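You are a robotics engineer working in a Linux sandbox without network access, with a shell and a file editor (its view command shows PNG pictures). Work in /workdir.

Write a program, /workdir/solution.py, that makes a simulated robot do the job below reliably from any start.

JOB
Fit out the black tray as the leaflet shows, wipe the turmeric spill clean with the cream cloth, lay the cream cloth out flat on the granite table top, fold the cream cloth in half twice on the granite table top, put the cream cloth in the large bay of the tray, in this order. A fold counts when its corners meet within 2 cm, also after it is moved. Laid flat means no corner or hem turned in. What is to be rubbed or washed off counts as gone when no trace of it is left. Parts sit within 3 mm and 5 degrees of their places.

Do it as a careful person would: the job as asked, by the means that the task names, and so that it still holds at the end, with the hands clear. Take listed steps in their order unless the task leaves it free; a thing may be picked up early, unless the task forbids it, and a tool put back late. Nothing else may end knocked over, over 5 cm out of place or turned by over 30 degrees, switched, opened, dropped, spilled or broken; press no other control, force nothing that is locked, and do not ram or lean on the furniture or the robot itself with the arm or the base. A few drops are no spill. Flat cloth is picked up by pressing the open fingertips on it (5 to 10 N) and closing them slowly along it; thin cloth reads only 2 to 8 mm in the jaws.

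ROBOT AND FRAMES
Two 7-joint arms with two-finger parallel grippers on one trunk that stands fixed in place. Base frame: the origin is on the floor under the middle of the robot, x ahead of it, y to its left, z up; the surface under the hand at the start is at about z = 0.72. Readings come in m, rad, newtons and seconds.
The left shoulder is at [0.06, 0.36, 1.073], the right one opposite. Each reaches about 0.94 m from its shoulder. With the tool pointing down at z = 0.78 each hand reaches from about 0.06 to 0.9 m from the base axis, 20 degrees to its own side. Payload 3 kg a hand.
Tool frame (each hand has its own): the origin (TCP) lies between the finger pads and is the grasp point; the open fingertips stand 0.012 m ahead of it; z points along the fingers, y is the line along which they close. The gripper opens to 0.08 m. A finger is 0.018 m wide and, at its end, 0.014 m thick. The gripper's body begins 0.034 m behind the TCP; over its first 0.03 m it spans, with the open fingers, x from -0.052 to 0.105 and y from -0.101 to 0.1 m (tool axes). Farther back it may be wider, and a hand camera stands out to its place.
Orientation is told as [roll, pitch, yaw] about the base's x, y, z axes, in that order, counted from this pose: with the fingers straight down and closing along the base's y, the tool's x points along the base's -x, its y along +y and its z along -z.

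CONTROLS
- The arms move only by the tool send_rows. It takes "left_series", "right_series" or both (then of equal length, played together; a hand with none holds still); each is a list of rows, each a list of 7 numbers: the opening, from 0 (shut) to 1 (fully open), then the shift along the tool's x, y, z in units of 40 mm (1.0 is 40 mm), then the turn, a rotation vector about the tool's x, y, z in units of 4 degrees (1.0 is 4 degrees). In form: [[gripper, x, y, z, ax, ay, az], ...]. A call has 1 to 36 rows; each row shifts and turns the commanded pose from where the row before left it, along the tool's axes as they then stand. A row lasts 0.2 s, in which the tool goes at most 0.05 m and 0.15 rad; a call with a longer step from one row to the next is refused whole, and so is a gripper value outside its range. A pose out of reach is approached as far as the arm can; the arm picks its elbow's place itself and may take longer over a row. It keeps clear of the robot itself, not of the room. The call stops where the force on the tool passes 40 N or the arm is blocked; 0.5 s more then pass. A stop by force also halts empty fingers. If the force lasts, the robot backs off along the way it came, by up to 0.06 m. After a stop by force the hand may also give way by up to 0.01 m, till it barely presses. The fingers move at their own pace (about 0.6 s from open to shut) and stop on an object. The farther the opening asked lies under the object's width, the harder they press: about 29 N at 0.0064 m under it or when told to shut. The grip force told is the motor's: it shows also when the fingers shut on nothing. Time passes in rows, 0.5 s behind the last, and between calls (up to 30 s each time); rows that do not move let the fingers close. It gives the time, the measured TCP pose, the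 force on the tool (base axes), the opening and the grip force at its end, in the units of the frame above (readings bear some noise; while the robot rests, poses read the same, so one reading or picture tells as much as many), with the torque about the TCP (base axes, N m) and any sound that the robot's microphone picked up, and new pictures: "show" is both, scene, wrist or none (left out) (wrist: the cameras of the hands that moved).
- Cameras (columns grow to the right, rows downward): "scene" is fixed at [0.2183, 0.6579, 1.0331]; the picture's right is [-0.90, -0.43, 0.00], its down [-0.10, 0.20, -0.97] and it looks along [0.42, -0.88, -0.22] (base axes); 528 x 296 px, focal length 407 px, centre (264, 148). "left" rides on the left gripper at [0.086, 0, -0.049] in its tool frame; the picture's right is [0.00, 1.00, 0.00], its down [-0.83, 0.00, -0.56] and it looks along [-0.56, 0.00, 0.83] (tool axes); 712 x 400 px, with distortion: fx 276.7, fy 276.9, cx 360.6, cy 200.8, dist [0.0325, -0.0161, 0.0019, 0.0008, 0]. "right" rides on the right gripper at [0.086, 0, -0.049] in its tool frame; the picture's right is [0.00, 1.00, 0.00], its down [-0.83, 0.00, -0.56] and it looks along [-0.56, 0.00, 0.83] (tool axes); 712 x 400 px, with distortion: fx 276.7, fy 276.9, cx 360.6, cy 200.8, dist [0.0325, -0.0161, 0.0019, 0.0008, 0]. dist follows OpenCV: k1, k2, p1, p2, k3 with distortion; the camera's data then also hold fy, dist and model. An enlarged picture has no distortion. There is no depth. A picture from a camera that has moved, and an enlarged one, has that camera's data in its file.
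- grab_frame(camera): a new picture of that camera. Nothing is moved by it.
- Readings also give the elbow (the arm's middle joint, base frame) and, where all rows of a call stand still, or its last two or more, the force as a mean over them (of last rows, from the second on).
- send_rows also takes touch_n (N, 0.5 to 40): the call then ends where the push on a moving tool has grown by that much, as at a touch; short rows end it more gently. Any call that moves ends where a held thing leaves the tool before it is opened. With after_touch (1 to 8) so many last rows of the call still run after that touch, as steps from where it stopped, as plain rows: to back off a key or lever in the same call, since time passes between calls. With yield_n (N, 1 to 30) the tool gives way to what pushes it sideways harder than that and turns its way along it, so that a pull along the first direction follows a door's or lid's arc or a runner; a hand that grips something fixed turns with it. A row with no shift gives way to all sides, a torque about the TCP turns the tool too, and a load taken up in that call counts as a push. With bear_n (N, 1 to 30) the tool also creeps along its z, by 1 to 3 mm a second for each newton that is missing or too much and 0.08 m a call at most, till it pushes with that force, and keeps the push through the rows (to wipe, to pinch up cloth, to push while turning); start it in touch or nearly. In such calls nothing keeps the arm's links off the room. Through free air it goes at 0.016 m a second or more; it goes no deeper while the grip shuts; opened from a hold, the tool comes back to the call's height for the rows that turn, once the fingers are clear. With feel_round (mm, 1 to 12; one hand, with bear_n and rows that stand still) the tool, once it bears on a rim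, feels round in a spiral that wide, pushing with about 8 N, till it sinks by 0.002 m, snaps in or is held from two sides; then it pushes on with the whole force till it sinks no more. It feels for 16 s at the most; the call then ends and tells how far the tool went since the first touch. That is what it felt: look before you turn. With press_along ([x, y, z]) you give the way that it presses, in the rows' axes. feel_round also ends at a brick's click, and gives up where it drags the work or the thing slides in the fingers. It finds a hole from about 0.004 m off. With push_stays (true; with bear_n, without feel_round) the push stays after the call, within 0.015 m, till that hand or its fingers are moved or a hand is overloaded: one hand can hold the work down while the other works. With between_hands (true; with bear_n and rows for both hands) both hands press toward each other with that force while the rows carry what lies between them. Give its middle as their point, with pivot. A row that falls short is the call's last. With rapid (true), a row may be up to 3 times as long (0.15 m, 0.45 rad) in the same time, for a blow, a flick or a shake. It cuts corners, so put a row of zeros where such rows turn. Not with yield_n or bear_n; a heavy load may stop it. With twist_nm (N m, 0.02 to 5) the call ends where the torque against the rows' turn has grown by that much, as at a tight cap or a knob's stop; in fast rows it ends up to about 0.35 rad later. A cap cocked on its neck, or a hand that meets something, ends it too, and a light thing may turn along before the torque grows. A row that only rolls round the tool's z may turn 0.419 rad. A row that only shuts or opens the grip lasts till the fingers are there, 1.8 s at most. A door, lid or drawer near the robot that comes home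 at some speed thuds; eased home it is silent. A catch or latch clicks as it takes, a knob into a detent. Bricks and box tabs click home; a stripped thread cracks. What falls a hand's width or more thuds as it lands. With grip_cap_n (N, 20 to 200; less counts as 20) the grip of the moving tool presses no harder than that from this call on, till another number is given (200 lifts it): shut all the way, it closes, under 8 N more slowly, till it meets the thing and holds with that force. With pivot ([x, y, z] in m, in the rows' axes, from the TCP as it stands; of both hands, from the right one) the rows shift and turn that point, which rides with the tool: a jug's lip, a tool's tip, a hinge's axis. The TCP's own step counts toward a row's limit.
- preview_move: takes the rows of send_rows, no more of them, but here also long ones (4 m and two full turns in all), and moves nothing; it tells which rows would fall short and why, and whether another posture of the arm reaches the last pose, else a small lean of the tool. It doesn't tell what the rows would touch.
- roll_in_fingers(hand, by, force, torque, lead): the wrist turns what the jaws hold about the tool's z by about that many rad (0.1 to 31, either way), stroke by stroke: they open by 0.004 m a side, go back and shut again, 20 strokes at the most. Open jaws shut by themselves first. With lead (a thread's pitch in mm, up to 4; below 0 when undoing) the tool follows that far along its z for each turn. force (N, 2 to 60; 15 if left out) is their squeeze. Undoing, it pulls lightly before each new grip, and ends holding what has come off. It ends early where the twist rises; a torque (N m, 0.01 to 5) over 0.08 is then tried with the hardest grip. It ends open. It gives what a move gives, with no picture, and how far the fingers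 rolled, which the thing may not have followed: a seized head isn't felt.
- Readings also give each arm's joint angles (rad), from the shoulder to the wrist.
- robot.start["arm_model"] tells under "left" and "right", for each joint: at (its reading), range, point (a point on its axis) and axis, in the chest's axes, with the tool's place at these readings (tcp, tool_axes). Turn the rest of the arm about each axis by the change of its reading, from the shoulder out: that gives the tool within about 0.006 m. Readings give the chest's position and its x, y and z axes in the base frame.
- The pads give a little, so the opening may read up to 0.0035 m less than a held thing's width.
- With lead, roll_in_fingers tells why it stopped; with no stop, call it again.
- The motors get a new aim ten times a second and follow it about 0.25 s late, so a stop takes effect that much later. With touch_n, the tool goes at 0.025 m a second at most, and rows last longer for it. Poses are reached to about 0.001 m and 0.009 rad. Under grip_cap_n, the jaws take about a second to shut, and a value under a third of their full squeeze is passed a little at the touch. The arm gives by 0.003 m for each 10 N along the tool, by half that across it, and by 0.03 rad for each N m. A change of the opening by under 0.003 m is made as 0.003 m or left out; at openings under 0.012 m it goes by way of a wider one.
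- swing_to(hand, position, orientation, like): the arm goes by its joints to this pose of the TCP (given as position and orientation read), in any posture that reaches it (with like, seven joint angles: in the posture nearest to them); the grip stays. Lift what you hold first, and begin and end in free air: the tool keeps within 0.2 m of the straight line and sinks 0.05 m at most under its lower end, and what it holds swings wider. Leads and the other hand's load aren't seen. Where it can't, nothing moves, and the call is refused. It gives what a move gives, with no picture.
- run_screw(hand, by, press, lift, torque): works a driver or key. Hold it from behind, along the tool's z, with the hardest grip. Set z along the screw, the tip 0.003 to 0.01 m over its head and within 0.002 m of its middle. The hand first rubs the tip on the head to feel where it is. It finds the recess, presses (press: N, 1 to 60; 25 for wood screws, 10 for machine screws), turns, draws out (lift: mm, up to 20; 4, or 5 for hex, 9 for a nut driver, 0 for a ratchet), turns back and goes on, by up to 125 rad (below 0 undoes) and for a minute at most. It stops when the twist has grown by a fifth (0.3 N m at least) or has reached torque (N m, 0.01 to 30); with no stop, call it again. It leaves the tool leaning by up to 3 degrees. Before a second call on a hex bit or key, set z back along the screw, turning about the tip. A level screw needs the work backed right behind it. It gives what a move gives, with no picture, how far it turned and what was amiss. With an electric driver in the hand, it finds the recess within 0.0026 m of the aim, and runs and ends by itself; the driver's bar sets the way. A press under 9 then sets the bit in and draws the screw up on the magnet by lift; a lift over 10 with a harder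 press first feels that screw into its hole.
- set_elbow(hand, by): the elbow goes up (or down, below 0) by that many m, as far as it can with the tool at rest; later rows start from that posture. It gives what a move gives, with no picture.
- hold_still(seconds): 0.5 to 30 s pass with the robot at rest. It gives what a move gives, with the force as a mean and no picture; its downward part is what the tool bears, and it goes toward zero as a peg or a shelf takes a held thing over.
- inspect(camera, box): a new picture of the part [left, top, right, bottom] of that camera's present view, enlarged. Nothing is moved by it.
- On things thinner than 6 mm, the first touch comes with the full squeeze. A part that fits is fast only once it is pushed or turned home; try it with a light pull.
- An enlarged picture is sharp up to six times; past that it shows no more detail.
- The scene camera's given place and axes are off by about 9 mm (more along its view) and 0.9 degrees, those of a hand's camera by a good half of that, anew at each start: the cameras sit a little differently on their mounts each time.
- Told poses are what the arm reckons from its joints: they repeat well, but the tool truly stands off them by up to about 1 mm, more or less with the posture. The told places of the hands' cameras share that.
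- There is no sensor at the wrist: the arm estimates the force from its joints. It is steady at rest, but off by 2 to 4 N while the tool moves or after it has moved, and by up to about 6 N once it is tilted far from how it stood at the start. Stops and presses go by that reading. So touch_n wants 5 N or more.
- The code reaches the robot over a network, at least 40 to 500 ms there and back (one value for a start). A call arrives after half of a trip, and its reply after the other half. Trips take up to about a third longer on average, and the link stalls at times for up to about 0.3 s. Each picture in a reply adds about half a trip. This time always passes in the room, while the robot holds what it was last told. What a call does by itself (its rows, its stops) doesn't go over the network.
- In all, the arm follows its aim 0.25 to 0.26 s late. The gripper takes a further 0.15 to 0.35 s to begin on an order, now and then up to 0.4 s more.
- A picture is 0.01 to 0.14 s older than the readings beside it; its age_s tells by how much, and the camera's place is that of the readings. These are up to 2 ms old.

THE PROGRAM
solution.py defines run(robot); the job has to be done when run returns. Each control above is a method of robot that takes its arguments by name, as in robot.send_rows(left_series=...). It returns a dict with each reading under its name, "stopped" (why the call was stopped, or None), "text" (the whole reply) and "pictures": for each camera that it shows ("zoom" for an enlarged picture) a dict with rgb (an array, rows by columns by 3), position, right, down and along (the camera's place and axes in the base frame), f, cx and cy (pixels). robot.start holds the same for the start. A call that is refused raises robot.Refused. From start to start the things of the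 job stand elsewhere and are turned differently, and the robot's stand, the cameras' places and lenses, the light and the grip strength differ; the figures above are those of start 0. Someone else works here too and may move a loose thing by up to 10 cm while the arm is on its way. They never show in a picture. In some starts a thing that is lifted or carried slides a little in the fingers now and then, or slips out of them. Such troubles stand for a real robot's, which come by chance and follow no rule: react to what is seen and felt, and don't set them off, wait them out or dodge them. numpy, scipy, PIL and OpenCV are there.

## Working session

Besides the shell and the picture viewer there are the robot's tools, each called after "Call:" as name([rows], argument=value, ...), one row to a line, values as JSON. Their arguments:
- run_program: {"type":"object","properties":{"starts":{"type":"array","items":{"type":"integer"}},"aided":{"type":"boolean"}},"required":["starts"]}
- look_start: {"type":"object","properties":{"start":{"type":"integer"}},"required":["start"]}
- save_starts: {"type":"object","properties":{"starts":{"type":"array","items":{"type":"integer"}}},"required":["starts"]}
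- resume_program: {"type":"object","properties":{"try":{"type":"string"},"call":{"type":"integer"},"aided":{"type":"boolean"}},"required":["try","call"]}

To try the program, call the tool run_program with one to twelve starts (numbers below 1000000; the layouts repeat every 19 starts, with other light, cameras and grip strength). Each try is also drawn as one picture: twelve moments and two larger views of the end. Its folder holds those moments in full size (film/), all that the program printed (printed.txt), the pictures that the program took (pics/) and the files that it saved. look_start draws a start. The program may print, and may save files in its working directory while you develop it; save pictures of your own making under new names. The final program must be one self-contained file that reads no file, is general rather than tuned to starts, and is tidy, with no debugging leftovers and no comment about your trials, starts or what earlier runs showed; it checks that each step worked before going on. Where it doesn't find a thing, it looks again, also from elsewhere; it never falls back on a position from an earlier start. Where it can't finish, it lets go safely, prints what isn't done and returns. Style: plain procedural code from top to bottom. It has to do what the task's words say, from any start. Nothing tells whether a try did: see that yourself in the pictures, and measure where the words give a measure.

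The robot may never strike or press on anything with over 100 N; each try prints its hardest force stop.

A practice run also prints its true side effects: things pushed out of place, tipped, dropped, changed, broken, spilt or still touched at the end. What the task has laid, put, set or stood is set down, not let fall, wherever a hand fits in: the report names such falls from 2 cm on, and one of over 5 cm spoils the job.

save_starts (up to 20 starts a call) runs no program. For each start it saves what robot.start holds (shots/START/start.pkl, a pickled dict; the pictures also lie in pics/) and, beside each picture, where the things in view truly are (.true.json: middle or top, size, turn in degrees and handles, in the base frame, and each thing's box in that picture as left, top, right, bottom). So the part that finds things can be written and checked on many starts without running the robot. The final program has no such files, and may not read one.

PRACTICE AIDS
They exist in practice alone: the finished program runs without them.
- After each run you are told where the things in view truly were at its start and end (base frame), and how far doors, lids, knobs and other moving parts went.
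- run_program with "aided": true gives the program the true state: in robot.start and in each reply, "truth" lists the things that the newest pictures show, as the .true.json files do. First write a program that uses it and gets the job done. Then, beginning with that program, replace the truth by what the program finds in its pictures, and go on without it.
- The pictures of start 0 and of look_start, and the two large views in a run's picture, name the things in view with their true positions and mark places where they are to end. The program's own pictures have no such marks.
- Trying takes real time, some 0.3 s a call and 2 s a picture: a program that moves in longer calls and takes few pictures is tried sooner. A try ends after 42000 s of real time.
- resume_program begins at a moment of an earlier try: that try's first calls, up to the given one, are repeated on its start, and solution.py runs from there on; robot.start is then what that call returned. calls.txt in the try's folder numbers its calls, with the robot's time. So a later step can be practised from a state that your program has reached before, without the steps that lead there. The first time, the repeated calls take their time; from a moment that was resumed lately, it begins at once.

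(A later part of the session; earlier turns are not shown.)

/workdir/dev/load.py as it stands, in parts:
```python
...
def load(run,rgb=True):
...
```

```bash
cd /workdir; cat src/30_parts.py
```

```text
# ---------------------------------------------------------------- looking round

def rest_pose(hand):
    return np.array([0.38, 0.44 * SIDE[hand], TABLE + 0.27]), tool()


def park(*hands):
    away = [hand for hand in hands if np.linalg.norm(pose(hand)[0] - rest_pose(hand)[0]) > 0.02]
    for hand in away:
        rise(hand, TRAVEL)
    if away:
        follow({hand: [rest_pose(hand)] for hand in away})


def travel(goals):
    """Lift the hands off the cloth, take some of them to new poses and park the other."""
    low = {hand: [(at(pose(hand)[0], HOVER), pose(hand)[1])]
           for hand in HANDS if pose(hand)[0][2] < HOVER - 0.01}
    if low:
        follow(low, speed=0.12)
    goals = {hand: goals.get(hand, rest_pose(hand)) for hand in HANDS}
    return follow({hand: [goal] for hand, goal in goals.items()}, speed=0.24, settle=1)


def look_from(hand, position, axes):
    """Bring a hand's camera somewhere, keeping high on the way, and take a picture."""
    rise(hand, min(position[2], TRAVEL))
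    move(hand, position, axes, settle=1)
    return look(hand)


def survey():
    """Views over the whole table, taken one by one for as long as more are asked for."""
    for hand, x, y, lean in (("right", 0.46, -0.2, -0.15), ("left", 0.46, 0.2, -0.15),
                             ("right", 0.5, -0.05, 0.4), ("right", 0.6, -0.35, 0.2),
                             ("left", 0.55, 0.3, 0.4)):
        park(OTHER[hand])
        yield look_from(hand, (x, y, TABLE + 0.32), tool(0, lean))


def calibrate():
    """Learn how each hand camera sits from views of the granite, and find the leaflet."""
    stations = (((0.60, 0.20, 0.28), 0.0, 0.45), ((0.58, 0.36, 0.18), 1.5, 0.0),
                ((0.42, 0.19, 0.18), 2.7, 0.0), ((0.36, 0.36, 0.18), 0.5, 0.0),
                ((0.46, 0.20, 0.32), 0.0, -0.15))
    pictures = {hand: [] for hand in HANDS}
    for (x, y, height), inward, lean in stations:
        follow({hand: [(np.array([x, y * SIDE[hand], TABLE + height]),
                        tool(-inward * SIDE[hand], lean))] for hand in HANDS},
               settle=2, show="wrist")
        for hand in HANDS:
            pictures[hand].insert(0, state["reading"]["pictures"][hand])
    views = []
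    for hand in HANDS:
        state["mount"][hand], state["grey"][hand] = fit_mount(pictures[hand], (0.5, 0.22 * SIDE[hand]))
        log("mount", state["mount"][hand], state["grey"][hand])
        views.append(hand_view(hand, pictures[hand][0]))
    more = survey()
    while (leaflet := find_leaflet(views)) is None:
        views.append(next(more, None))
        if views[-1] is None:
            raise RuntimeError("the leaflet was not found")
    state["leaflet"] = leaflet
    log("leaflet", leaflet[0])
    for view in views:
        note_things(view)
    note_cloth(views)


def note_things(view):
    """Remember where a view shows the parts that are still loose, and an unknown tray."""
    state["tray"] = state["tray"] or find_tray(view)
    for name in set(PARTS) - state["seated"]:
        seat = state["tray"] and seat_of(name)
        frame = seat and find_part(view, name, seat[0][2])
        if frame is None or np.linalg.norm(frame[0] - seat[0]) > 0.03:
            frame = find_part(view, name)
        state["parts"][name] = frame or state["parts"].get(name)


def locate_tray(lookout=(0.135, 0.005, 0.12), lean=0.0):
    """Measure the tray from a place above it, after a search if it is not there; gives the view."""
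    views = survey()
    park("left")
    while True:
        tray = state["tray"]
        if tray is not None:
            over = placed(tray, lookout)
            yaw = easy_yaw("right", over, heading(tray[1][:, 0]))
            view = look_from("right", over, tool(yaw, lean))
            rim = fit_rim(view, tray)
            if rim is not None:
                frames = (refine_tray(view, rim), tray_by_rack(view, rim), tray, rim)
                state["tray"] = next(frame for frame in frames if frame and
                                     abs(placed(frame, PINS) - placed(rim, PINS)).max() < 0.002)
                return view
            state["tray"] = None
        view = next(views, None)
        if view is None:
            raise RuntimeError("the tray was not found")
        note_things(view)


def locate_part(name):
    """Where a part was last seen; it is searched for if that is not known."""
    views = survey()
    while state["parts"].get(name) is None:
        view = next(views, None)
        if view is None:
            raise RuntimeError(f"the {name} was not found standing upright")
        note_things(view)
    return state["parts"][name]


# ---------------------------------------------------------------- fitting out the tray

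RELAY_AREA = make_grid((0.5, 0.0), (0.22, 0.25), 0.004)


def hand_outline(width):
    """Points on the outside of a hand with its jaws so far apart, in tool axes."""
    fingers = [(x, side * (width / 2 + y), z) for x in (-0.009, 0, 0.009) for side in (1, -1)
               for y, z in ((0, TIP), (0.014, TIP), (0.016, -0.01), (0.027, -0.028))]
    body = [(x, y, -0.035) for x in (-0.03, 0.03) for y in np.linspace(-0.101, 0.101, 9)]
    camera = [(0.105, y, -0.035) for y in (-0.025, 0.025)]
    return np.array(fingers + body + camera)


def plan_grasp(name, frame):
    """The plainest grasp that is in reach and clear of the part's neighbours."""
    size, depth = PARTS[name]["size"], PARTS[name]["depth"]
    top = placed(frame, size[2] * UP)
    yaws = heading(frame[1][:, 0]) + np.arange(0, 2 * np.pi, np.pi / (12 if name == "tub" else 1))
    options = []
    for lean, roll in ((0, 0), (0.25, 0), (-0.25, 0), (0.5, 0), (-0.5, 0),
                       (0, 0.15), (0, -0.15), (0, 0.3), (0, -0.3)):
        for hand in HANDS:
            for yaw in yaws:
                axes = tool(yaw, lean) @ Rotation.from_euler("x", roll).as_matrix()
                direct = hand == "right" and lean == roll == 0
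                sunk = depth if direct else min(0.014 + 0.02 * abs(roll), size[2] - 0.045 * abs(roll))
                position = top + (TIP - sunk) * UP
                if not all(reachable(hand, position + lift * UP, axes) for lift in (0, 0.07)):
                    continue
                for width in (size[1] + 0.018, size[1] + 0.008):
                    points = placed((position, axes), hand_outline(width))
                    gap = min([leaflet_gap(points).min()]
                              + [box_gap(other, PARTS[n]["size"], points).min()
                                 for n, other in state["parts"].items() if n != name and other])
                    cost = (2 * (not direct) + 2 * abs(lean) + 8 * abs(roll) - 10 * width
                            + 0.2 * abs(wrist_twist(hand, position, yaw))
                            + 2000 * max(0, 0.004 - gap))
                    options.append({"cost": cost, "hand": hand, "position": position, "axes": axes,
                                    "width": width, "direct": direct, "roll": roll, "gap": gap})
    best = min(options, key=lambda option: option["cost"], default=None)
    if best is None or best["gap"] < -0.008:
        raise RuntimeError(f"the {name} lies where no hand can take it")
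    return best


def pick_part(name):
    """Take hold of a part. Gives the grasp, or None where the part was not as expected."""
    frame, bare = locate_part(name), None
    for _ in range(4):
        grasp = plan_grasp(name, frame)
        hand = grasp["hand"]
        if bare is None and not grasp["direct"]:
            bare = map_bare_granite()
        log("grasp", name, {k: v for k, v in grasp.items() if k != "axes"}, tool_yaw(grasp["axes"]))
        park(OTHER[hand])
        state["grip"][hand] = JAW
        over = grasp["position"] + 0.06 * UP
        if np.linalg.norm(pose(hand)[0] - over) > 0.05:
            rise(hand, TRAVEL)
            move(hand, at(over, TRAVEL), grasp["axes"])
        view = look_from(hand, over, grasp["axes"])
        state["parts"][name] = None
        note_things(view)
        before, frame = frame, state["parts"][name]
        if frame is None:
            return None
        turn = 0 if name == "tub" else wrap(heading(frame[1][:, 0]) - heading(before[1][:, 0]), np.pi)
        if np.linalg.norm(frame[0] - before[0]) < 0.012 and abs(turn) < 0.15:
            break
    else:
        return None
    position, axes = grasp["position"] + frame[0] - before[0], spin(turn) @ grasp["axes"]
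    state["grip"][hand] = grasp["width"]
    move(hand, position + 0.028 * UP, axes, settle=1)
    move(hand, position, axes, speed=0.03, touch_n=10)
    landed = pose(hand)[0][2] < position[2] + 0.004
    if landed:
        set_jaws([hand], 0.0, rows=1, grip_cap_n=25)
        state["reading"] = state["robot"].hold_still(seconds=0.5)
    state["parts"][name] = None
    if not (landed and holds_part(hand, name)):
        let_go(hand)
        return None
    position, axes = pose(hand)
    upright = axes.T @ spin(tool_yaw(axes))
    upright = Rotation.from_euler("x", grasp["roll"]).as_matrix() @ upright
    top = within((position, axes), placed(frame, PARTS[name]["size"][2] * UP)) * [1, 0, 1]
    return {**grasp, "bare": bare, "held": (top - upright[:, 2] * PARTS[name]["size"][2], upright)}


def holds_part(hand, name):
    return -0.014 < opening(hand) - PARTS[name]["size"][1] < 0.005


def let_go(hand, width=JAW):
    set_jaws([hand], width, rows=1)
    move(hand, pose(hand)[0] + 0.03 * UP, speed=0.06)


def measure_hold(hand, name, held, view):
    """How a part sits in the fingers now, as a frame in tool axes; None if it is not there."""
    hand_frame = pose(hand)
    frame = placed(hand_frame, held[0]), hand_frame[1] @ held[1]
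    near = silhouette(view, placed(frame, standing_box(PARTS[name]["size"])))
    patches = [patch for patch in part_patches(view, name) if near[patch].mean() > 0.5]
    if not patches or not holds_part(hand, name):
        return None
    # Of the tub only the soap shows, which tells its depth in the fingers and little else.
    freedom = ((2e-4, 2e-4, 0.004, 1e-3, 1e-3, 1e-4) if name == "tub"
               else (0.006, 0.0005, 0.004, 0.005, 0.08, 0.01))
    for _ in range(2):
        frame, error, cut = fit_outline(view, np.any(patches, axis=0), name, frame, freedom)
    now = within(hand_frame, frame[0]), hand_frame[1].T @ frame[1]
    log("hold", name, held[0], now[0], Rotation.from_matrix(held[1].T @ now[1]).as_rotvec(), error, cut)
    return now if error < 0.0015 else held


def hand_pose_for(frame, held):
    """The pose of the hand that brings a held part to a frame."""
    axes = frame[1] @ held[1].T
    return frame[0] - axes @ held[0], axes


def carry(hand, name, held, goal):
    """Carry a part low over the table and round the leaflet, to just above a frame."""
    position, axes = pose(hand)
    start = placed((position, axes), held[0])
    lane = min(start[0], goal[0][0], state["leaflet"][0][0] - 0.11)
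    route = np.array([start, (lane, start[1], 0), (lane, goal[0][1], 0), goal[0]])
    height = TABLE + 0.044
    tub = state["parts"].get("tub")
    if name != "tub":
        way = np.concatenate([np.linspace(a, b, 20) for a, b in zip(route, route[1:])])
        if tub is None or np.linalg.norm((way - tub[0])[:, :2], axis=1).min() < 0.095:
            height = TABLE + 0.06
    turns = [axes @ held[1]] * 2 + [goal[1]] * 2
    poses = [hand_pose_for((at(point, height), turn), held) for point, turn in zip(route, turns)]
    move(hand, *poses[0], speed=0.08)
    return holds_part(hand, name) and follow({hand: poses[1:]}, speed=0.15, settle=1)


def lower_part(hand, held, goal, clearance):
    """Lower a held part onto a frame till it touches; gives the height at which it stands."""
    position, axes = hand_pose_for(goal, held)
    for _ in range(2):
        move(hand, position + clearance * UP, axes, speed=0.08, settle=2)
    move(hand, position - 0.002 * UP, axes, speed=0.01, touch_n=7)
    return pose(hand)[0][2] - position[2]


def free_spot(bare):
    """A frame on bare granite where both hands reach well."""
    points = np.dstack([grid_points(RELAY_AREA), np.full(RELAY_AREA["shape"], TABLE)])
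    for name, frame in state["parts"].items():
        if frame is not None:
            bare = bare & (box_gap(frame, PARTS[name]["size"], points) > 0.005)
    space = ndimage.distance_transform_edt(np.pad(bare, 1))[1:-1, 1:-1] * RELAY_AREA["step"]
    cost = np.linalg.norm(points[..., :2] - (0.55, 0.0), axis=2) + 10 * np.maximum(0, 0.085 - space)
    return frame_on_table(points.reshape(-1, 3)[cost.argmin()], 0.0)


def map_bare_granite():
    park("left")
    rgb, seen = top_view(look_from("right", (0.36, 0.0, TABLE + 0.32), tool(0, 0.1)), RELAY_AREA)
    _, saturation, value = hsv_of(rgb)
    return seen & ~morph((saturation > 0.1) | (value < 0.6), cv2.MORPH_OPEN, 1)


def seat_of(name):
    return placed(state["tray"], PARTS[name]["seat"]), state["tray"][1] @ spin(np.pi / 2)


def part_is_seated(name, view):
    seat = seat_of(name)
    frame = find_part(view, name, seat[0][2])
    if frame is None:
        return False
    turn = 0 if name == "tub" else wrap(heading(frame[1][:, 0]) - heading(seat[1][:, 0]), np.pi)
    log("seated", name, frame[0] - seat[0], np.degrees(turn))
    return np.linalg.norm(frame[0] - seat[0]) < PARTS[name]["play"] and abs(turn) < np.radians(3.5)


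def seat_part(name, held):
    """Bring the part in the right hand to its seat and let go of it there."""
    for last in (False, True):
        seat = seat_of(name)
        if abs(wrist_twist("right", seat[0], heading(seat[1][:, 0]))) > np.pi / 2:
            seat = seat[0], seat[1] @ spin(np.pi)
        carry("right", name, held, seat)
        view = look("right")
        held = measure_hold("right", name, held, view)
        if held is None:
            let_go("right")
            return False
        if last or tray_in_place(view):
            break
        locate_tray()
    standing = lower_part("right", held, seat, 0.006 if name == "scourer" else 0.016)
    log("standing", standing)
    if standing > 0.004 and name != "scourer":
        standing -= pose("right")[0][2]
        play({"right": [pose("right")] * 4}, bear_n=15, feel_round=4)
        standing += pose("right")[0][2]
    let_go("right", PARTS[name]["size"][1] + (0.003 if name == "rack" else 0.008))
    state["grip"]["right"] = JAW
    view = look_from("right", placed(seat, (PARTS[name]["size"][2] + 0.07) * UP),
                     tool(tool_yaw(pose("right")[1])))
    locate_tray()
    return standing < 0.005 and part_is_seated(name, view)


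def relay_part(name, grasp):
    """Set a part down where the right hand can take it squarely."""
    hand, spot = grasp["hand"], free_spot(grasp["bare"])
    if carry(hand, name, grasp["held"], spot):
        lower_part(hand, grasp["held"], spot, 0.012)
        state["parts"][name] = spot
    let_go(hand)


def fit_out_tray():
    locate_tray()
    for name in PARTS:
        for _ in range(8):
            grasp = pick_part(name)
            if grasp is None:
                continue
            if not grasp["direct"]:
                relay_part(name, grasp)
            elif seat_part(name, grasp["held"]):
                state["seated"].add(name)
                state["parts"][name] = seat_of(name)
                break
        else:
            raise RuntimeError(f"the {name} would not sit in its place")
```

View /workdir/runs/077_start399/film.png

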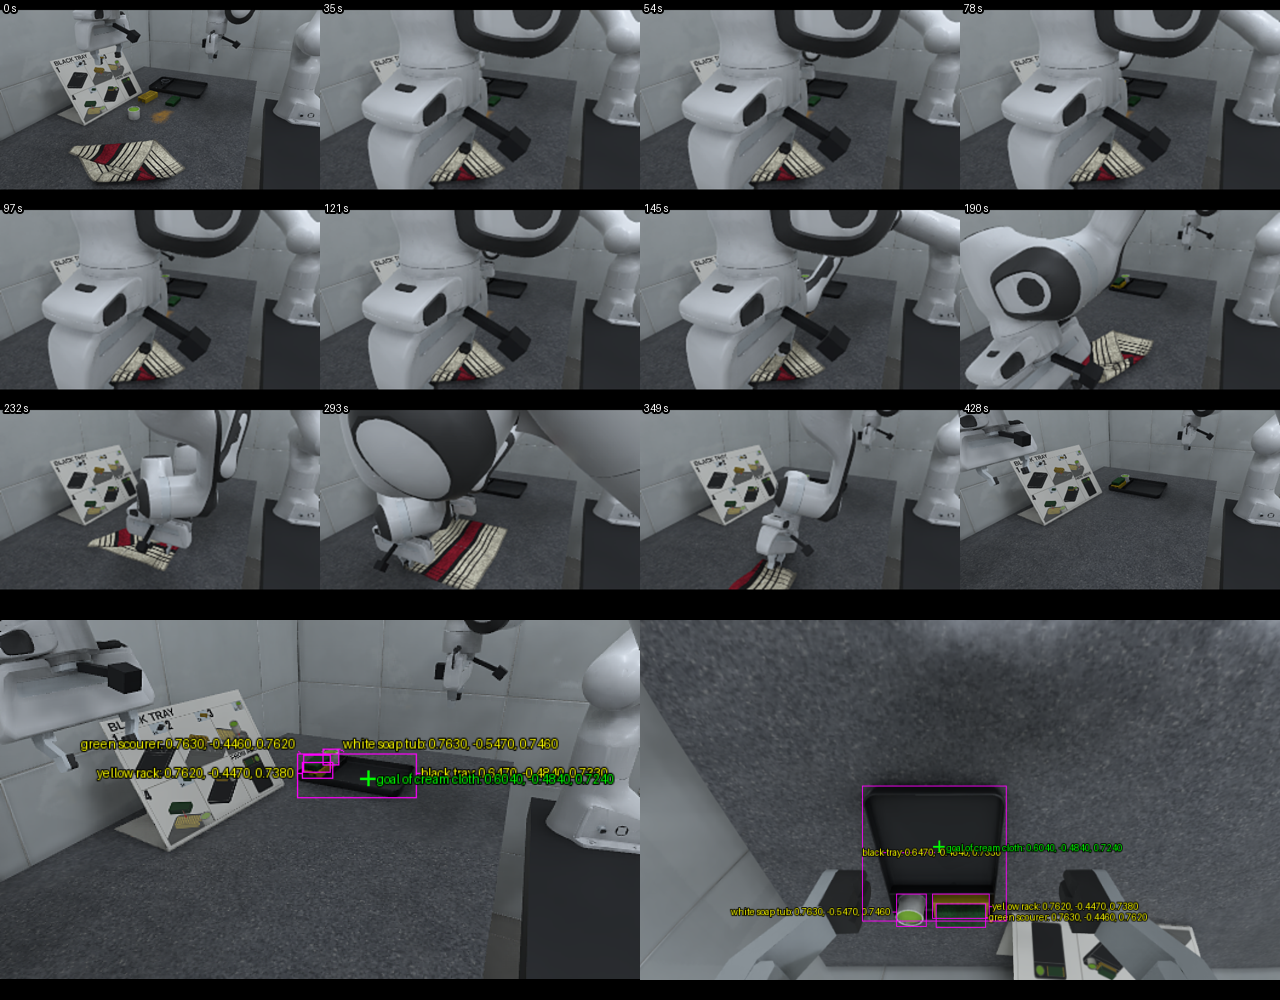

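```bash
cd /workdir; cat src/20_find.py
```

```text
# ---------------------------------------------------------------- finding rigid things

# For each part: its size, how deep the fingertips take it, its seat in the tray's frame, and
# how far off the seat it may look. The pins centre the rack and the ring centres the tub.
# The tray's frame lies on the table under its middle, with x pointing to the small bay.
PARTS = {
    "rack": {"size": (0.110, 0.052, 0.028), "depth": 0.008,
             "seat": (0.115, 0.037, 0.004), "play": 0.0035},
    "tub": {"size": (0.052, 0.052, 0.044), "depth": 0.015,
            "seat": (0.115, -0.063, 0.004), "play": 0.0035},
    "scourer": {"size": (0.095, 0.050, 0.020), "depth": 0.014,
                "seat": (0.115, 0.037, 0.032), "play": 0.0022},
}
TRAY_SIZE = np.array([0.32, 0.21, 0.026])
TRAY_RIM = np.array([0.1587, 0.104, 0.023])
LARGE_BAY, BAY_SIZE = np.array([-0.0425, 0.0, 0.004]), np.array([0.229, 0.202])
PINS = np.array([[0.115, 0.077, 0.015], [0.115, -0.003, 0.015]])
RING, RING_RADIUS = np.array([0.115, -0.063, 0.014]), 0.0308
LEAFLET_HALF, LEAFLET_SLOPE, LEAFLET_DEPTH, LEAFLET_HEIGHT = 0.21, 0.5, 0.195, 0.265

# Hue range in degrees, least saturation, least brightness.
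COLOURS = {"rack": (40, 56, 0.45, 0.25), "tub": (66, 100, 0.38, 0.6),
           "scourer": (104, 150, 0.28, 0.12), "red": (335, 368, 0.45, 0.25)}


def hsv_of(rgb):
    return np.moveaxis(cv2.cvtColor(blur(rgb, 0.8), cv2.COLOR_RGB2HSV), 2, 0)


def coloured(rgb, name):
    hue, saturation, value = hsv_of(rgb)
    low, high, least_saturation, least_value = COLOURS[name]
    return ((hue - low) % 360 < high - low) & (saturation > least_saturation) & (value > least_value)


def frame_on_table(xy, yaw):
    return at(xy, TABLE), spin(yaw)


def placed(frame, points):
    return frame[0] + np.asarray(points) @ frame[1].T


def within(frame, points):
    return (np.asarray(points) - frame[0]) @ frame[1]


def circle(radius, z=0.0, count=48):
    angles = np.arange(count) * 2 * np.pi / count
    return np.c_[radius * np.cos(angles), radius * np.sin(angles), np.full(count, z)]


def standing_box(size, margin=0.0):
    half = np.array(size[:2]) / 2 + margin
    return box_corners((-half[0], -half[1], 0), (half[0], half[1], size[2] + margin))


def find_leaflet(views):
    """The frame at the middle of the leaflet's front edge, with x pointing into it."""
    grid = make_grid((0.87, 0.0), (0.15, 0.6), 0.002)
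    edge = np.zeros(grid["shape"], bool)
    for view in views:
        rgb, seen = top_view(view, grid)
        _, saturation, value = hsv_of(rgb)
        white = morph(seen & (value > 1.4) & (saturation < 0.125), cv2.MORPH_CLOSE, 1)
        for patch in blobs(white, 600):
            edge |= patch & (np.cumsum(patch, 0) == 1) & np.roll(seen, 2, 0)
    edge = to_world(grid, np.argwhere(edge.T)[:, ::-1])
    lines = [np.polyfit((a[1], b[1]), (a[0], b[0]), 1)
             for a in edge[::10] for b in edge[::10] if b[1] - a[1] > 0.1]
    edge = max((edge[abs(np.polyval(line, edge[:, 1]) - edge[:, 0]) < 0.004] for line in lines),
               key=len, default=edge[:0])
    edge = max((edge[abs(edge[:, 1] - y) < LEAFLET_HALF + 0.01] for y in edge[:, 1]),
               key=len, default=edge)
    if len(edge) < 100 or np.ptp(edge[:, 1]) < 1.7 * LEAFLET_HALF:
        return None
    slope, offset = np.polyfit(edge[:, 1], edge[:, 0], 1)
    middle = (edge[0, 1] + edge[-1, 1]) / 2
    return frame_on_table((slope * middle + offset - 0.003, middle), -np.arctan(slope))


def leaflet_shade(view, margin=0.0):
    corners = [(x, side * (LEAFLET_HALF + margin), z) for side in (1, -1) for x, z in
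               ((-margin, 0), (LEAFLET_DEPTH + margin, 0),
                (LEAFLET_SLOPE * LEAFLET_HEIGHT - margin, LEAFLET_HEIGHT + margin))]
    return silhouette(view, placed(state["leaflet"], corners))


def leaflet_gap(points):
    """How far each point lies outside the leaflet and its stand."""
    x, y, z = np.moveaxis(within(state["leaflet"], points), -1, 0)
    front = (LEAFLET_SLOPE * z - x) / np.hypot(1, LEAFLET_SLOPE)
    return np.max([front, abs(y) - LEAFLET_HALF - 0.005, z - LEAFLET_HEIGHT], axis=0)


def box_gap(frame, size, points):
    """How far each point lies outside a box that stands on a frame."""
    half = np.array(size) / 2
    return (abs(within(frame, points) - half * UP) - half).max(-1)


def brightness(view, points):
    rgb, seen = sample(view, np.asarray(points)[None])
    return np.where(seen[0], rgb[0].mean(1), np.nan)


def find_tray(view):
    """The tray's frame, roughly, from its dark outline and the light ring in its small bay."""
    grid = make_grid((0.62, -0.15), (0.38, 0.65), 0.002)
    rgb, seen = top_view(view, grid, TABLE + 0.018)
    _, saturation, value = hsv_of(rgb)
    dark = ndimage.binary_fill_holes(morph(seen & (value < 0.62) & (saturation < 0.3),
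                                           cv2.MORPH_CLOSE, 2))
    for patch in blobs(morph(dark, cv2.MORPH_OPEN, 12), 10000):
        centre, sides, angle = cv2.minAreaRect(np.argwhere(patch).astype(np.float32))
        if np.abs(np.sort(sides)[::-1] * grid["step"] - TRAY_SIZE[:2]).max() > 0.045:
            continue
        yaw = np.radians(angle + (90 if sides[0] < sides[1] else 0))
        frames = [frame_on_table(to_world(grid, centre), yaw + turn) for turn in (0, np.pi)]
        disc = np.vstack([circle(radius) for radius in np.arange(0.01, 0.034, 0.002)])
        ridges = {**view, "rgb": cv2.morphologyEx(view["rgb"], cv2.MORPH_TOPHAT, np.ones((7, 7)))}
        return max(frames, key=lambda f: np.nansum(brightness(ridges, placed(f, RING + disc)) ** 2))
    return None


def refine_tray(view, tray):
    """The tray's frame from a close view of its pins and ring."""
    grid = make_grid(placed(tray, PINS[1]), 0.15, 0.0005)
    rgb, seen = top_view(view, grid, TABLE + PINS[0, 2])
    grey = np.log(np.clip(rgb.mean(2), 0.25, 1.0))
    radii = np.hypot(*(np.indices((151, 151)) - 75)) * grid["step"]

    def contrast(light, dark):
        kernel = light / light.sum() - dark / dark.sum()
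        return np.where(seen, cv2.filter2D(grey, -1, kernel.astype(np.float32)), -1)

    def peak(score, near, radius):
        close = np.linalg.norm(grid_points(grid) - near[:2], axis=2) < radius
        best = score[close].max()
        top = blobs(close & (score > 0.9 * best)) if best > 0.15 else []
        return to_world(grid, np.argwhere(top[0]).mean(0)) if top else None

    ring_score = contrast(abs(radii - RING_RADIUS + 0.001) < 0.001,
                          abs(radii - RING_RADIUS - 0.001) < 0.001)
    pin_score = contrast(radii < 0.0035, abs(radii - 0.0055) < 0.0015)
    ring = peak(ring_score, placed(tray, RING), 0.025)
    if ring is None:
        return None
    shift = at(ring - placed(tray, RING)[:2], 0)
    pins = [peak(pin_score, placed(tray, pin) + shift, 0.012) for pin in PINS]
    if any(pin is None for pin in pins):
        return None
    found = np.array(pins + [cast(view, project(view, at(ring, TABLE + PINS[0, 2])),
                                  TABLE + RING[2])[0, :2]])
    model = np.vstack([PINS, RING])
    yaw = heading(found[0] - found[2]) - np.pi / 2
    origins = found - (model @ spin(yaw).T)[:, :2]
    log("tray", origins, np.degrees(yaw))
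    if np.abs(origins - origins.mean(0)).max() > 0.002:
        return None
    return frame_on_table(origins.mean(0), yaw)


def tray_by_rack(view, tray):
    """The tray's frame from the rack, once that hides the pins."""
    seat = placed(tray, PARTS["rack"]["seat"])
    rack = find_part(view, "rack", seat[2])
    return rack and (at(tray[0] + 0.7 * (rack[0] - seat), TABLE), tray[1])


def rim_gaps(view, tray, slack):
    """How far the dark edge lies outside the tray's rim at points round it, and how each
    of these gaps changes as the tray is shifted and turned."""
    offsets = np.arange(-slack, slack, 0.0004)
    rates, gaps = [], []
    for along, out, side in ((0, 1, 1), (0, 1, -1), (1, 0, 1), (1, 0, -1)):
        normal = side * np.eye(3)[out]
        if within(tray, view["position"]) @ normal > TRAY_RIM[out]:
            continue
        rim = np.tile((normal + UP) * TRAY_RIM, (60, 1))
        rim[:, along] = np.linspace(-1, 1, 60) * (TRAY_RIM[along] - 0.025)
        rgb, seen = sample(view, placed(tray, rim[:, None] + offsets[:, None] * normal))
        grey = np.log(np.clip(ndimage.gaussian_filter(rgb.max(2), (0.8, 1.5)), 0.25, 0.9))
        rising = np.gradient(grey, axis=1)
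        edges = ((rising == ndimage.maximum_filter1d(rising, 13)) & (rising > 0.04)
                 & (ndimage.minimum_filter1d(grey, 17) < np.log(0.42))
                 & ndimage.minimum_filter1d(seen, 9, mode="constant"))
        for point, edge in zip(rim, edges):
            if edge.any():
                rates.append([normal[0], normal[1], left_of(point) @ normal[:2]])
                gaps.append(offsets[edge][-1])
    return np.reshape(rates, (-1, 3)), np.array(gaps)


def fit_rim(view, tray):
    """The tray's frame from a view above it; None if its rim is not near the given frame."""
    for slack in (0.022, 0.007):
        rates, gaps = rim_gaps(view, tray, slack)
        if len(gaps) < 20:
            return None
        change = np.zeros(3)
        for scale in (0.005, 0.002, 0.0007):
            change = least_squares(lambda c: rates @ c - gaps, change, loss="cauchy", f_scale=scale).x
        tray = placed(tray, at(change, 0)), tray[1] @ spin(change[2])
    agree = abs(rates @ change - gaps) < 0.0015
    log("rim", tray[0], round(np.degrees(heading(tray[1][:, 0])), 2), abs(rates[agree, :2]).sum(0), len(gaps))
    return tray if agree.mean() > 0.6 and abs(rates[agree, :2]).sum(0).min() >= 8 else None


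def tray_in_place(view):
    """Whether a view from above the tray shows its rim about where it was."""
    rates, gaps = rim_gaps(view, state["tray"], 0.008)
    log("in place", abs(rates[:, :2]).sum(0))
    return abs(rates[:, :2]).sum(0).min() >= 6


def part_model(name, view, frame):
    """Points whose outline is that of the part's coloured patch."""
    if name == "rack":
        return standing_box(PARTS[name]["size"])
    if name == "scourer":
        round_off = 0.004
        core = standing_box(np.array(PARTS[name]["size"]) - 2 * round_off) + round_off * UP
        ball = [unit(step - 1) for step in np.indices((3, 3, 3)).reshape(3, -1).T]
        return (core[:, None] + round_off * np.array(ball)).reshape(-1, 3)
    # The soap lies a little under the tub's rim, which hides its near side.
    radius, rim, soap = 0.023, PARTS[name]["size"][2], 0.040
    eye = within(frame, view["position"])
    visible = []
    for level, other in ((rim, soap), (soap, rim)):
        points = circle(radius, level, 72)
        crossing = eye + (points - eye) * (other - eye[2]) / (level - eye[2])
        visible.append(points[np.linalg.norm(crossing[:, :2], axis=1) <= radius])
    return np.vstack(visible)


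def fit_outline(view, patch, name, frame, freedom):
    """Shift and turn a frame, by about `freedom` at most, till the part covers the patch."""
    ways = circle(1.0, count=72)[:, :2]
    pixels = np.argwhere(patch & ~morph(patch, cv2.MORPH_ERODE, 1) | patch & border(patch))[:, ::-1]
    spans = pixels @ ways.T
    outermost = pixels[spans.argmax(0)]
    hidden = morph(~view["clear"] | border(patch), cv2.MORPH_DILATE, 3)
    cut = hidden[outermost[:, 1], outermost[:, 0]]
    top = PARTS[name]["size"][2] * UP
    model = part_model(name, view, frame)
    spread = np.r_[freedom, 0.5]

    def moved(change):
        axes = frame[1] @ Rotation.from_rotvec(change[3:6]).as_matrix()
        return placed(frame, top + change[:3]) - axes @ top, axes

    def misfit(change):
        gap = (project(view, placed(moved(change), model)) @ ways.T).max(0) + change[6] - spans.max(0)
        return np.r_[np.where(cut, np.minimum(gap, 0), gap), change / spread]

    fit = least_squares(misfit, np.zeros(7), x_scale=spread, loss="soft_l1",
                        bounds=(-4 * spread, 4 * spread))
    result = moved(fit.x)
    metres_per_pixel = np.linalg.norm(result[0] - view["position"]) / view["matrix"][0, 0]
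    return result, float(np.sqrt(np.mean(fit.fun[:72] ** 2)) * metres_per_pixel), cut.mean()


def border(image):
    return np.pad(np.zeros(np.array(image.shape[:2]) - 2, bool), 1, constant_values=True)


def part_patches(view, name):
    mask = morph(coloured(view["rgb"], name) & view["clear"], cv2.MORPH_CLOSE, 2)
    return blobs(morph(mask, cv2.MORPH_OPEN, 1), 120)


def find_part(view, name, level=TABLE):
    """The frame under a part that stands upright on about the given level."""
    size = PARTS[name]["size"]
    best, least = None, 0.004
    for patch in part_patches(view, name)[:4]:
        pixels = np.argwhere(patch)[:, ::-1]
        points = cast(view, pixels, level + size[2])[:, :2]
        centre, sides, angle = cv2.minAreaRect(points.astype(np.float32))
        if leaflet_shade(view)[patch].all() and within(state["leaflet"], at(centre, 0))[0] > -0.02:
            continue
        frame = at(centre, level), spin(np.radians(angle + (90 if sides[0] < sides[1] else 0)))
        frame, error, cut = fit_outline(view, patch, name, frame,
                                        (0.03, 0.03, 1e-5, 1e-4, 1e-4, 1e-4 if name == "tub" else 0.3))
        log("  part", name, frame[0], round(np.degrees(heading(frame[1][:, 0])), 1), round(error * 1000, 2), round(cut, 2))
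        if error < least and cut < 0.35:
            best, least = frame, error
    return best
```

```bash
cd /workdir; python3 - <<'E'
import json,glob,numpy as np
for s in range(19):
    T={}
    for f in glob.glob(f'shots/{s}/**/*.true.json',recursive=True):
        d=json.load(open(f)); d=d if isinstance(d,list) else d.get('things',d)
        for x in d: T[x['name']]=x
    if s==0: print({k:v for k,v in T.items() if 'leaf' in k or 'tray' in k})
    l=[v for k,v in T.items() if 'leaf' in k]; t=T.get('black tray')
    print(s,[ (x.get('centre'),x.get('turn')) for x in l], t and (t['centre'],t.get('turn')))
E
grep -h "^leaflet" runs/07[46]*/log.txt | head -30
```

```text
{'large bay of the tray': {'name': 'large bay of the tray', 'top': [0.603, -0.485, 0.724], 'size': [0.202, 0.229], 'yaw': -90.0}, 'black tray': {'name': 'black tray', 'centre': [0.645, -0.485, 0.733], 'size': [0.21, 0.32, 0.026], 'yaw': -90.0, 'tilt': 0, 'foot_top_z': [0.72, 0.746], 'box': [-12, 155, 15, 208]}}
0 [] ([0.645, -0.485, 0.733], None)
1 [] ([0.645, -0.435, 0.733], None)
2 [] ([0.645, -0.285, 0.733], None)
3 [] ([0.695, -0.385, 0.733], None)
4 [] ([0.645, -0.435, 0.733], None)
5 [] ([0.645, -0.385, 0.733], None)
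6 [] ([0.695, -0.435, 0.733], None)
7 [([0.948, -0.038, 0.853], None)] ([0.645, -0.385, 0.733], None)
8 [] ([0.645, -0.385, 0.733], None)
9 [] ([0.645, -0.335, 0.733], None)
10 [] ([0.695, -0.285, 0.733], None)
11 [] ([0.645, -0.335, 0.733], None)
12 [] ([0.645, -0.385, 0.733], None)
13 [] ([0.695, -0.335, 0.733], None)
14 [([0.916, 0.123, 0.853], None)] ([0.645, -0.285, 0.733], None)
15 [] ([0.645, -0.385, 0.733], None)
16 [] ([0.645, -0.285, 0.733], None)
17 [([0.895, -0.011, 0.853], None)] ([0.645, -0.385, 0.733], None)
18 [] ([0.695, -0.385, 0.733], None)
leaflet [ 0.8446 -0.091   0.72  ]
leaflet [0.861 0.004 0.72 ]
leaflet [ 0.9026 -0.033   0.72  ]
leaflet [ 0.8727 -0.057   0.72  ]
leaflet [ 0.9233 -0.107   0.72  ]
leaflet [ 0.8562 -0.045   0.72  ]
leaflet [0.9018 0.011  0.72  ]
leaflet [0.8116 0.068  0.72  ]
leaflet [0.7958 0.001  0.72  ]
leaflet [ 0.8019 -0.009   0.72  ]
leaflet [ 0.8877 -0.044   0.72  ]
leaflet [0.8584 0.001  0.72  ]
leaflet [ 0.84  -0.126  0.72 ]
leaflet [0.8589 0.005  0.72  ]
leaflet [ 0.9031 -0.031   0.72  ]
leaflet [ 0.866 -0.002  0.72 ]
leaflet [ 0.9249 -0.104   0.72  ]
leaflet [ 0.839 -0.13   0.72 ]
leaflet [0.9048 0.012  0.72  ]
leaflet [ 0.9164 -0.006   0.72  ]
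leaflet [0.8208 0.126  0.72  ]
leaflet [0.8561 0.025  0.72  ]
leaflet [0.8435 0.049  0.72  ]
leaflet [ 0.8886 -0.045   0.72  ]
```

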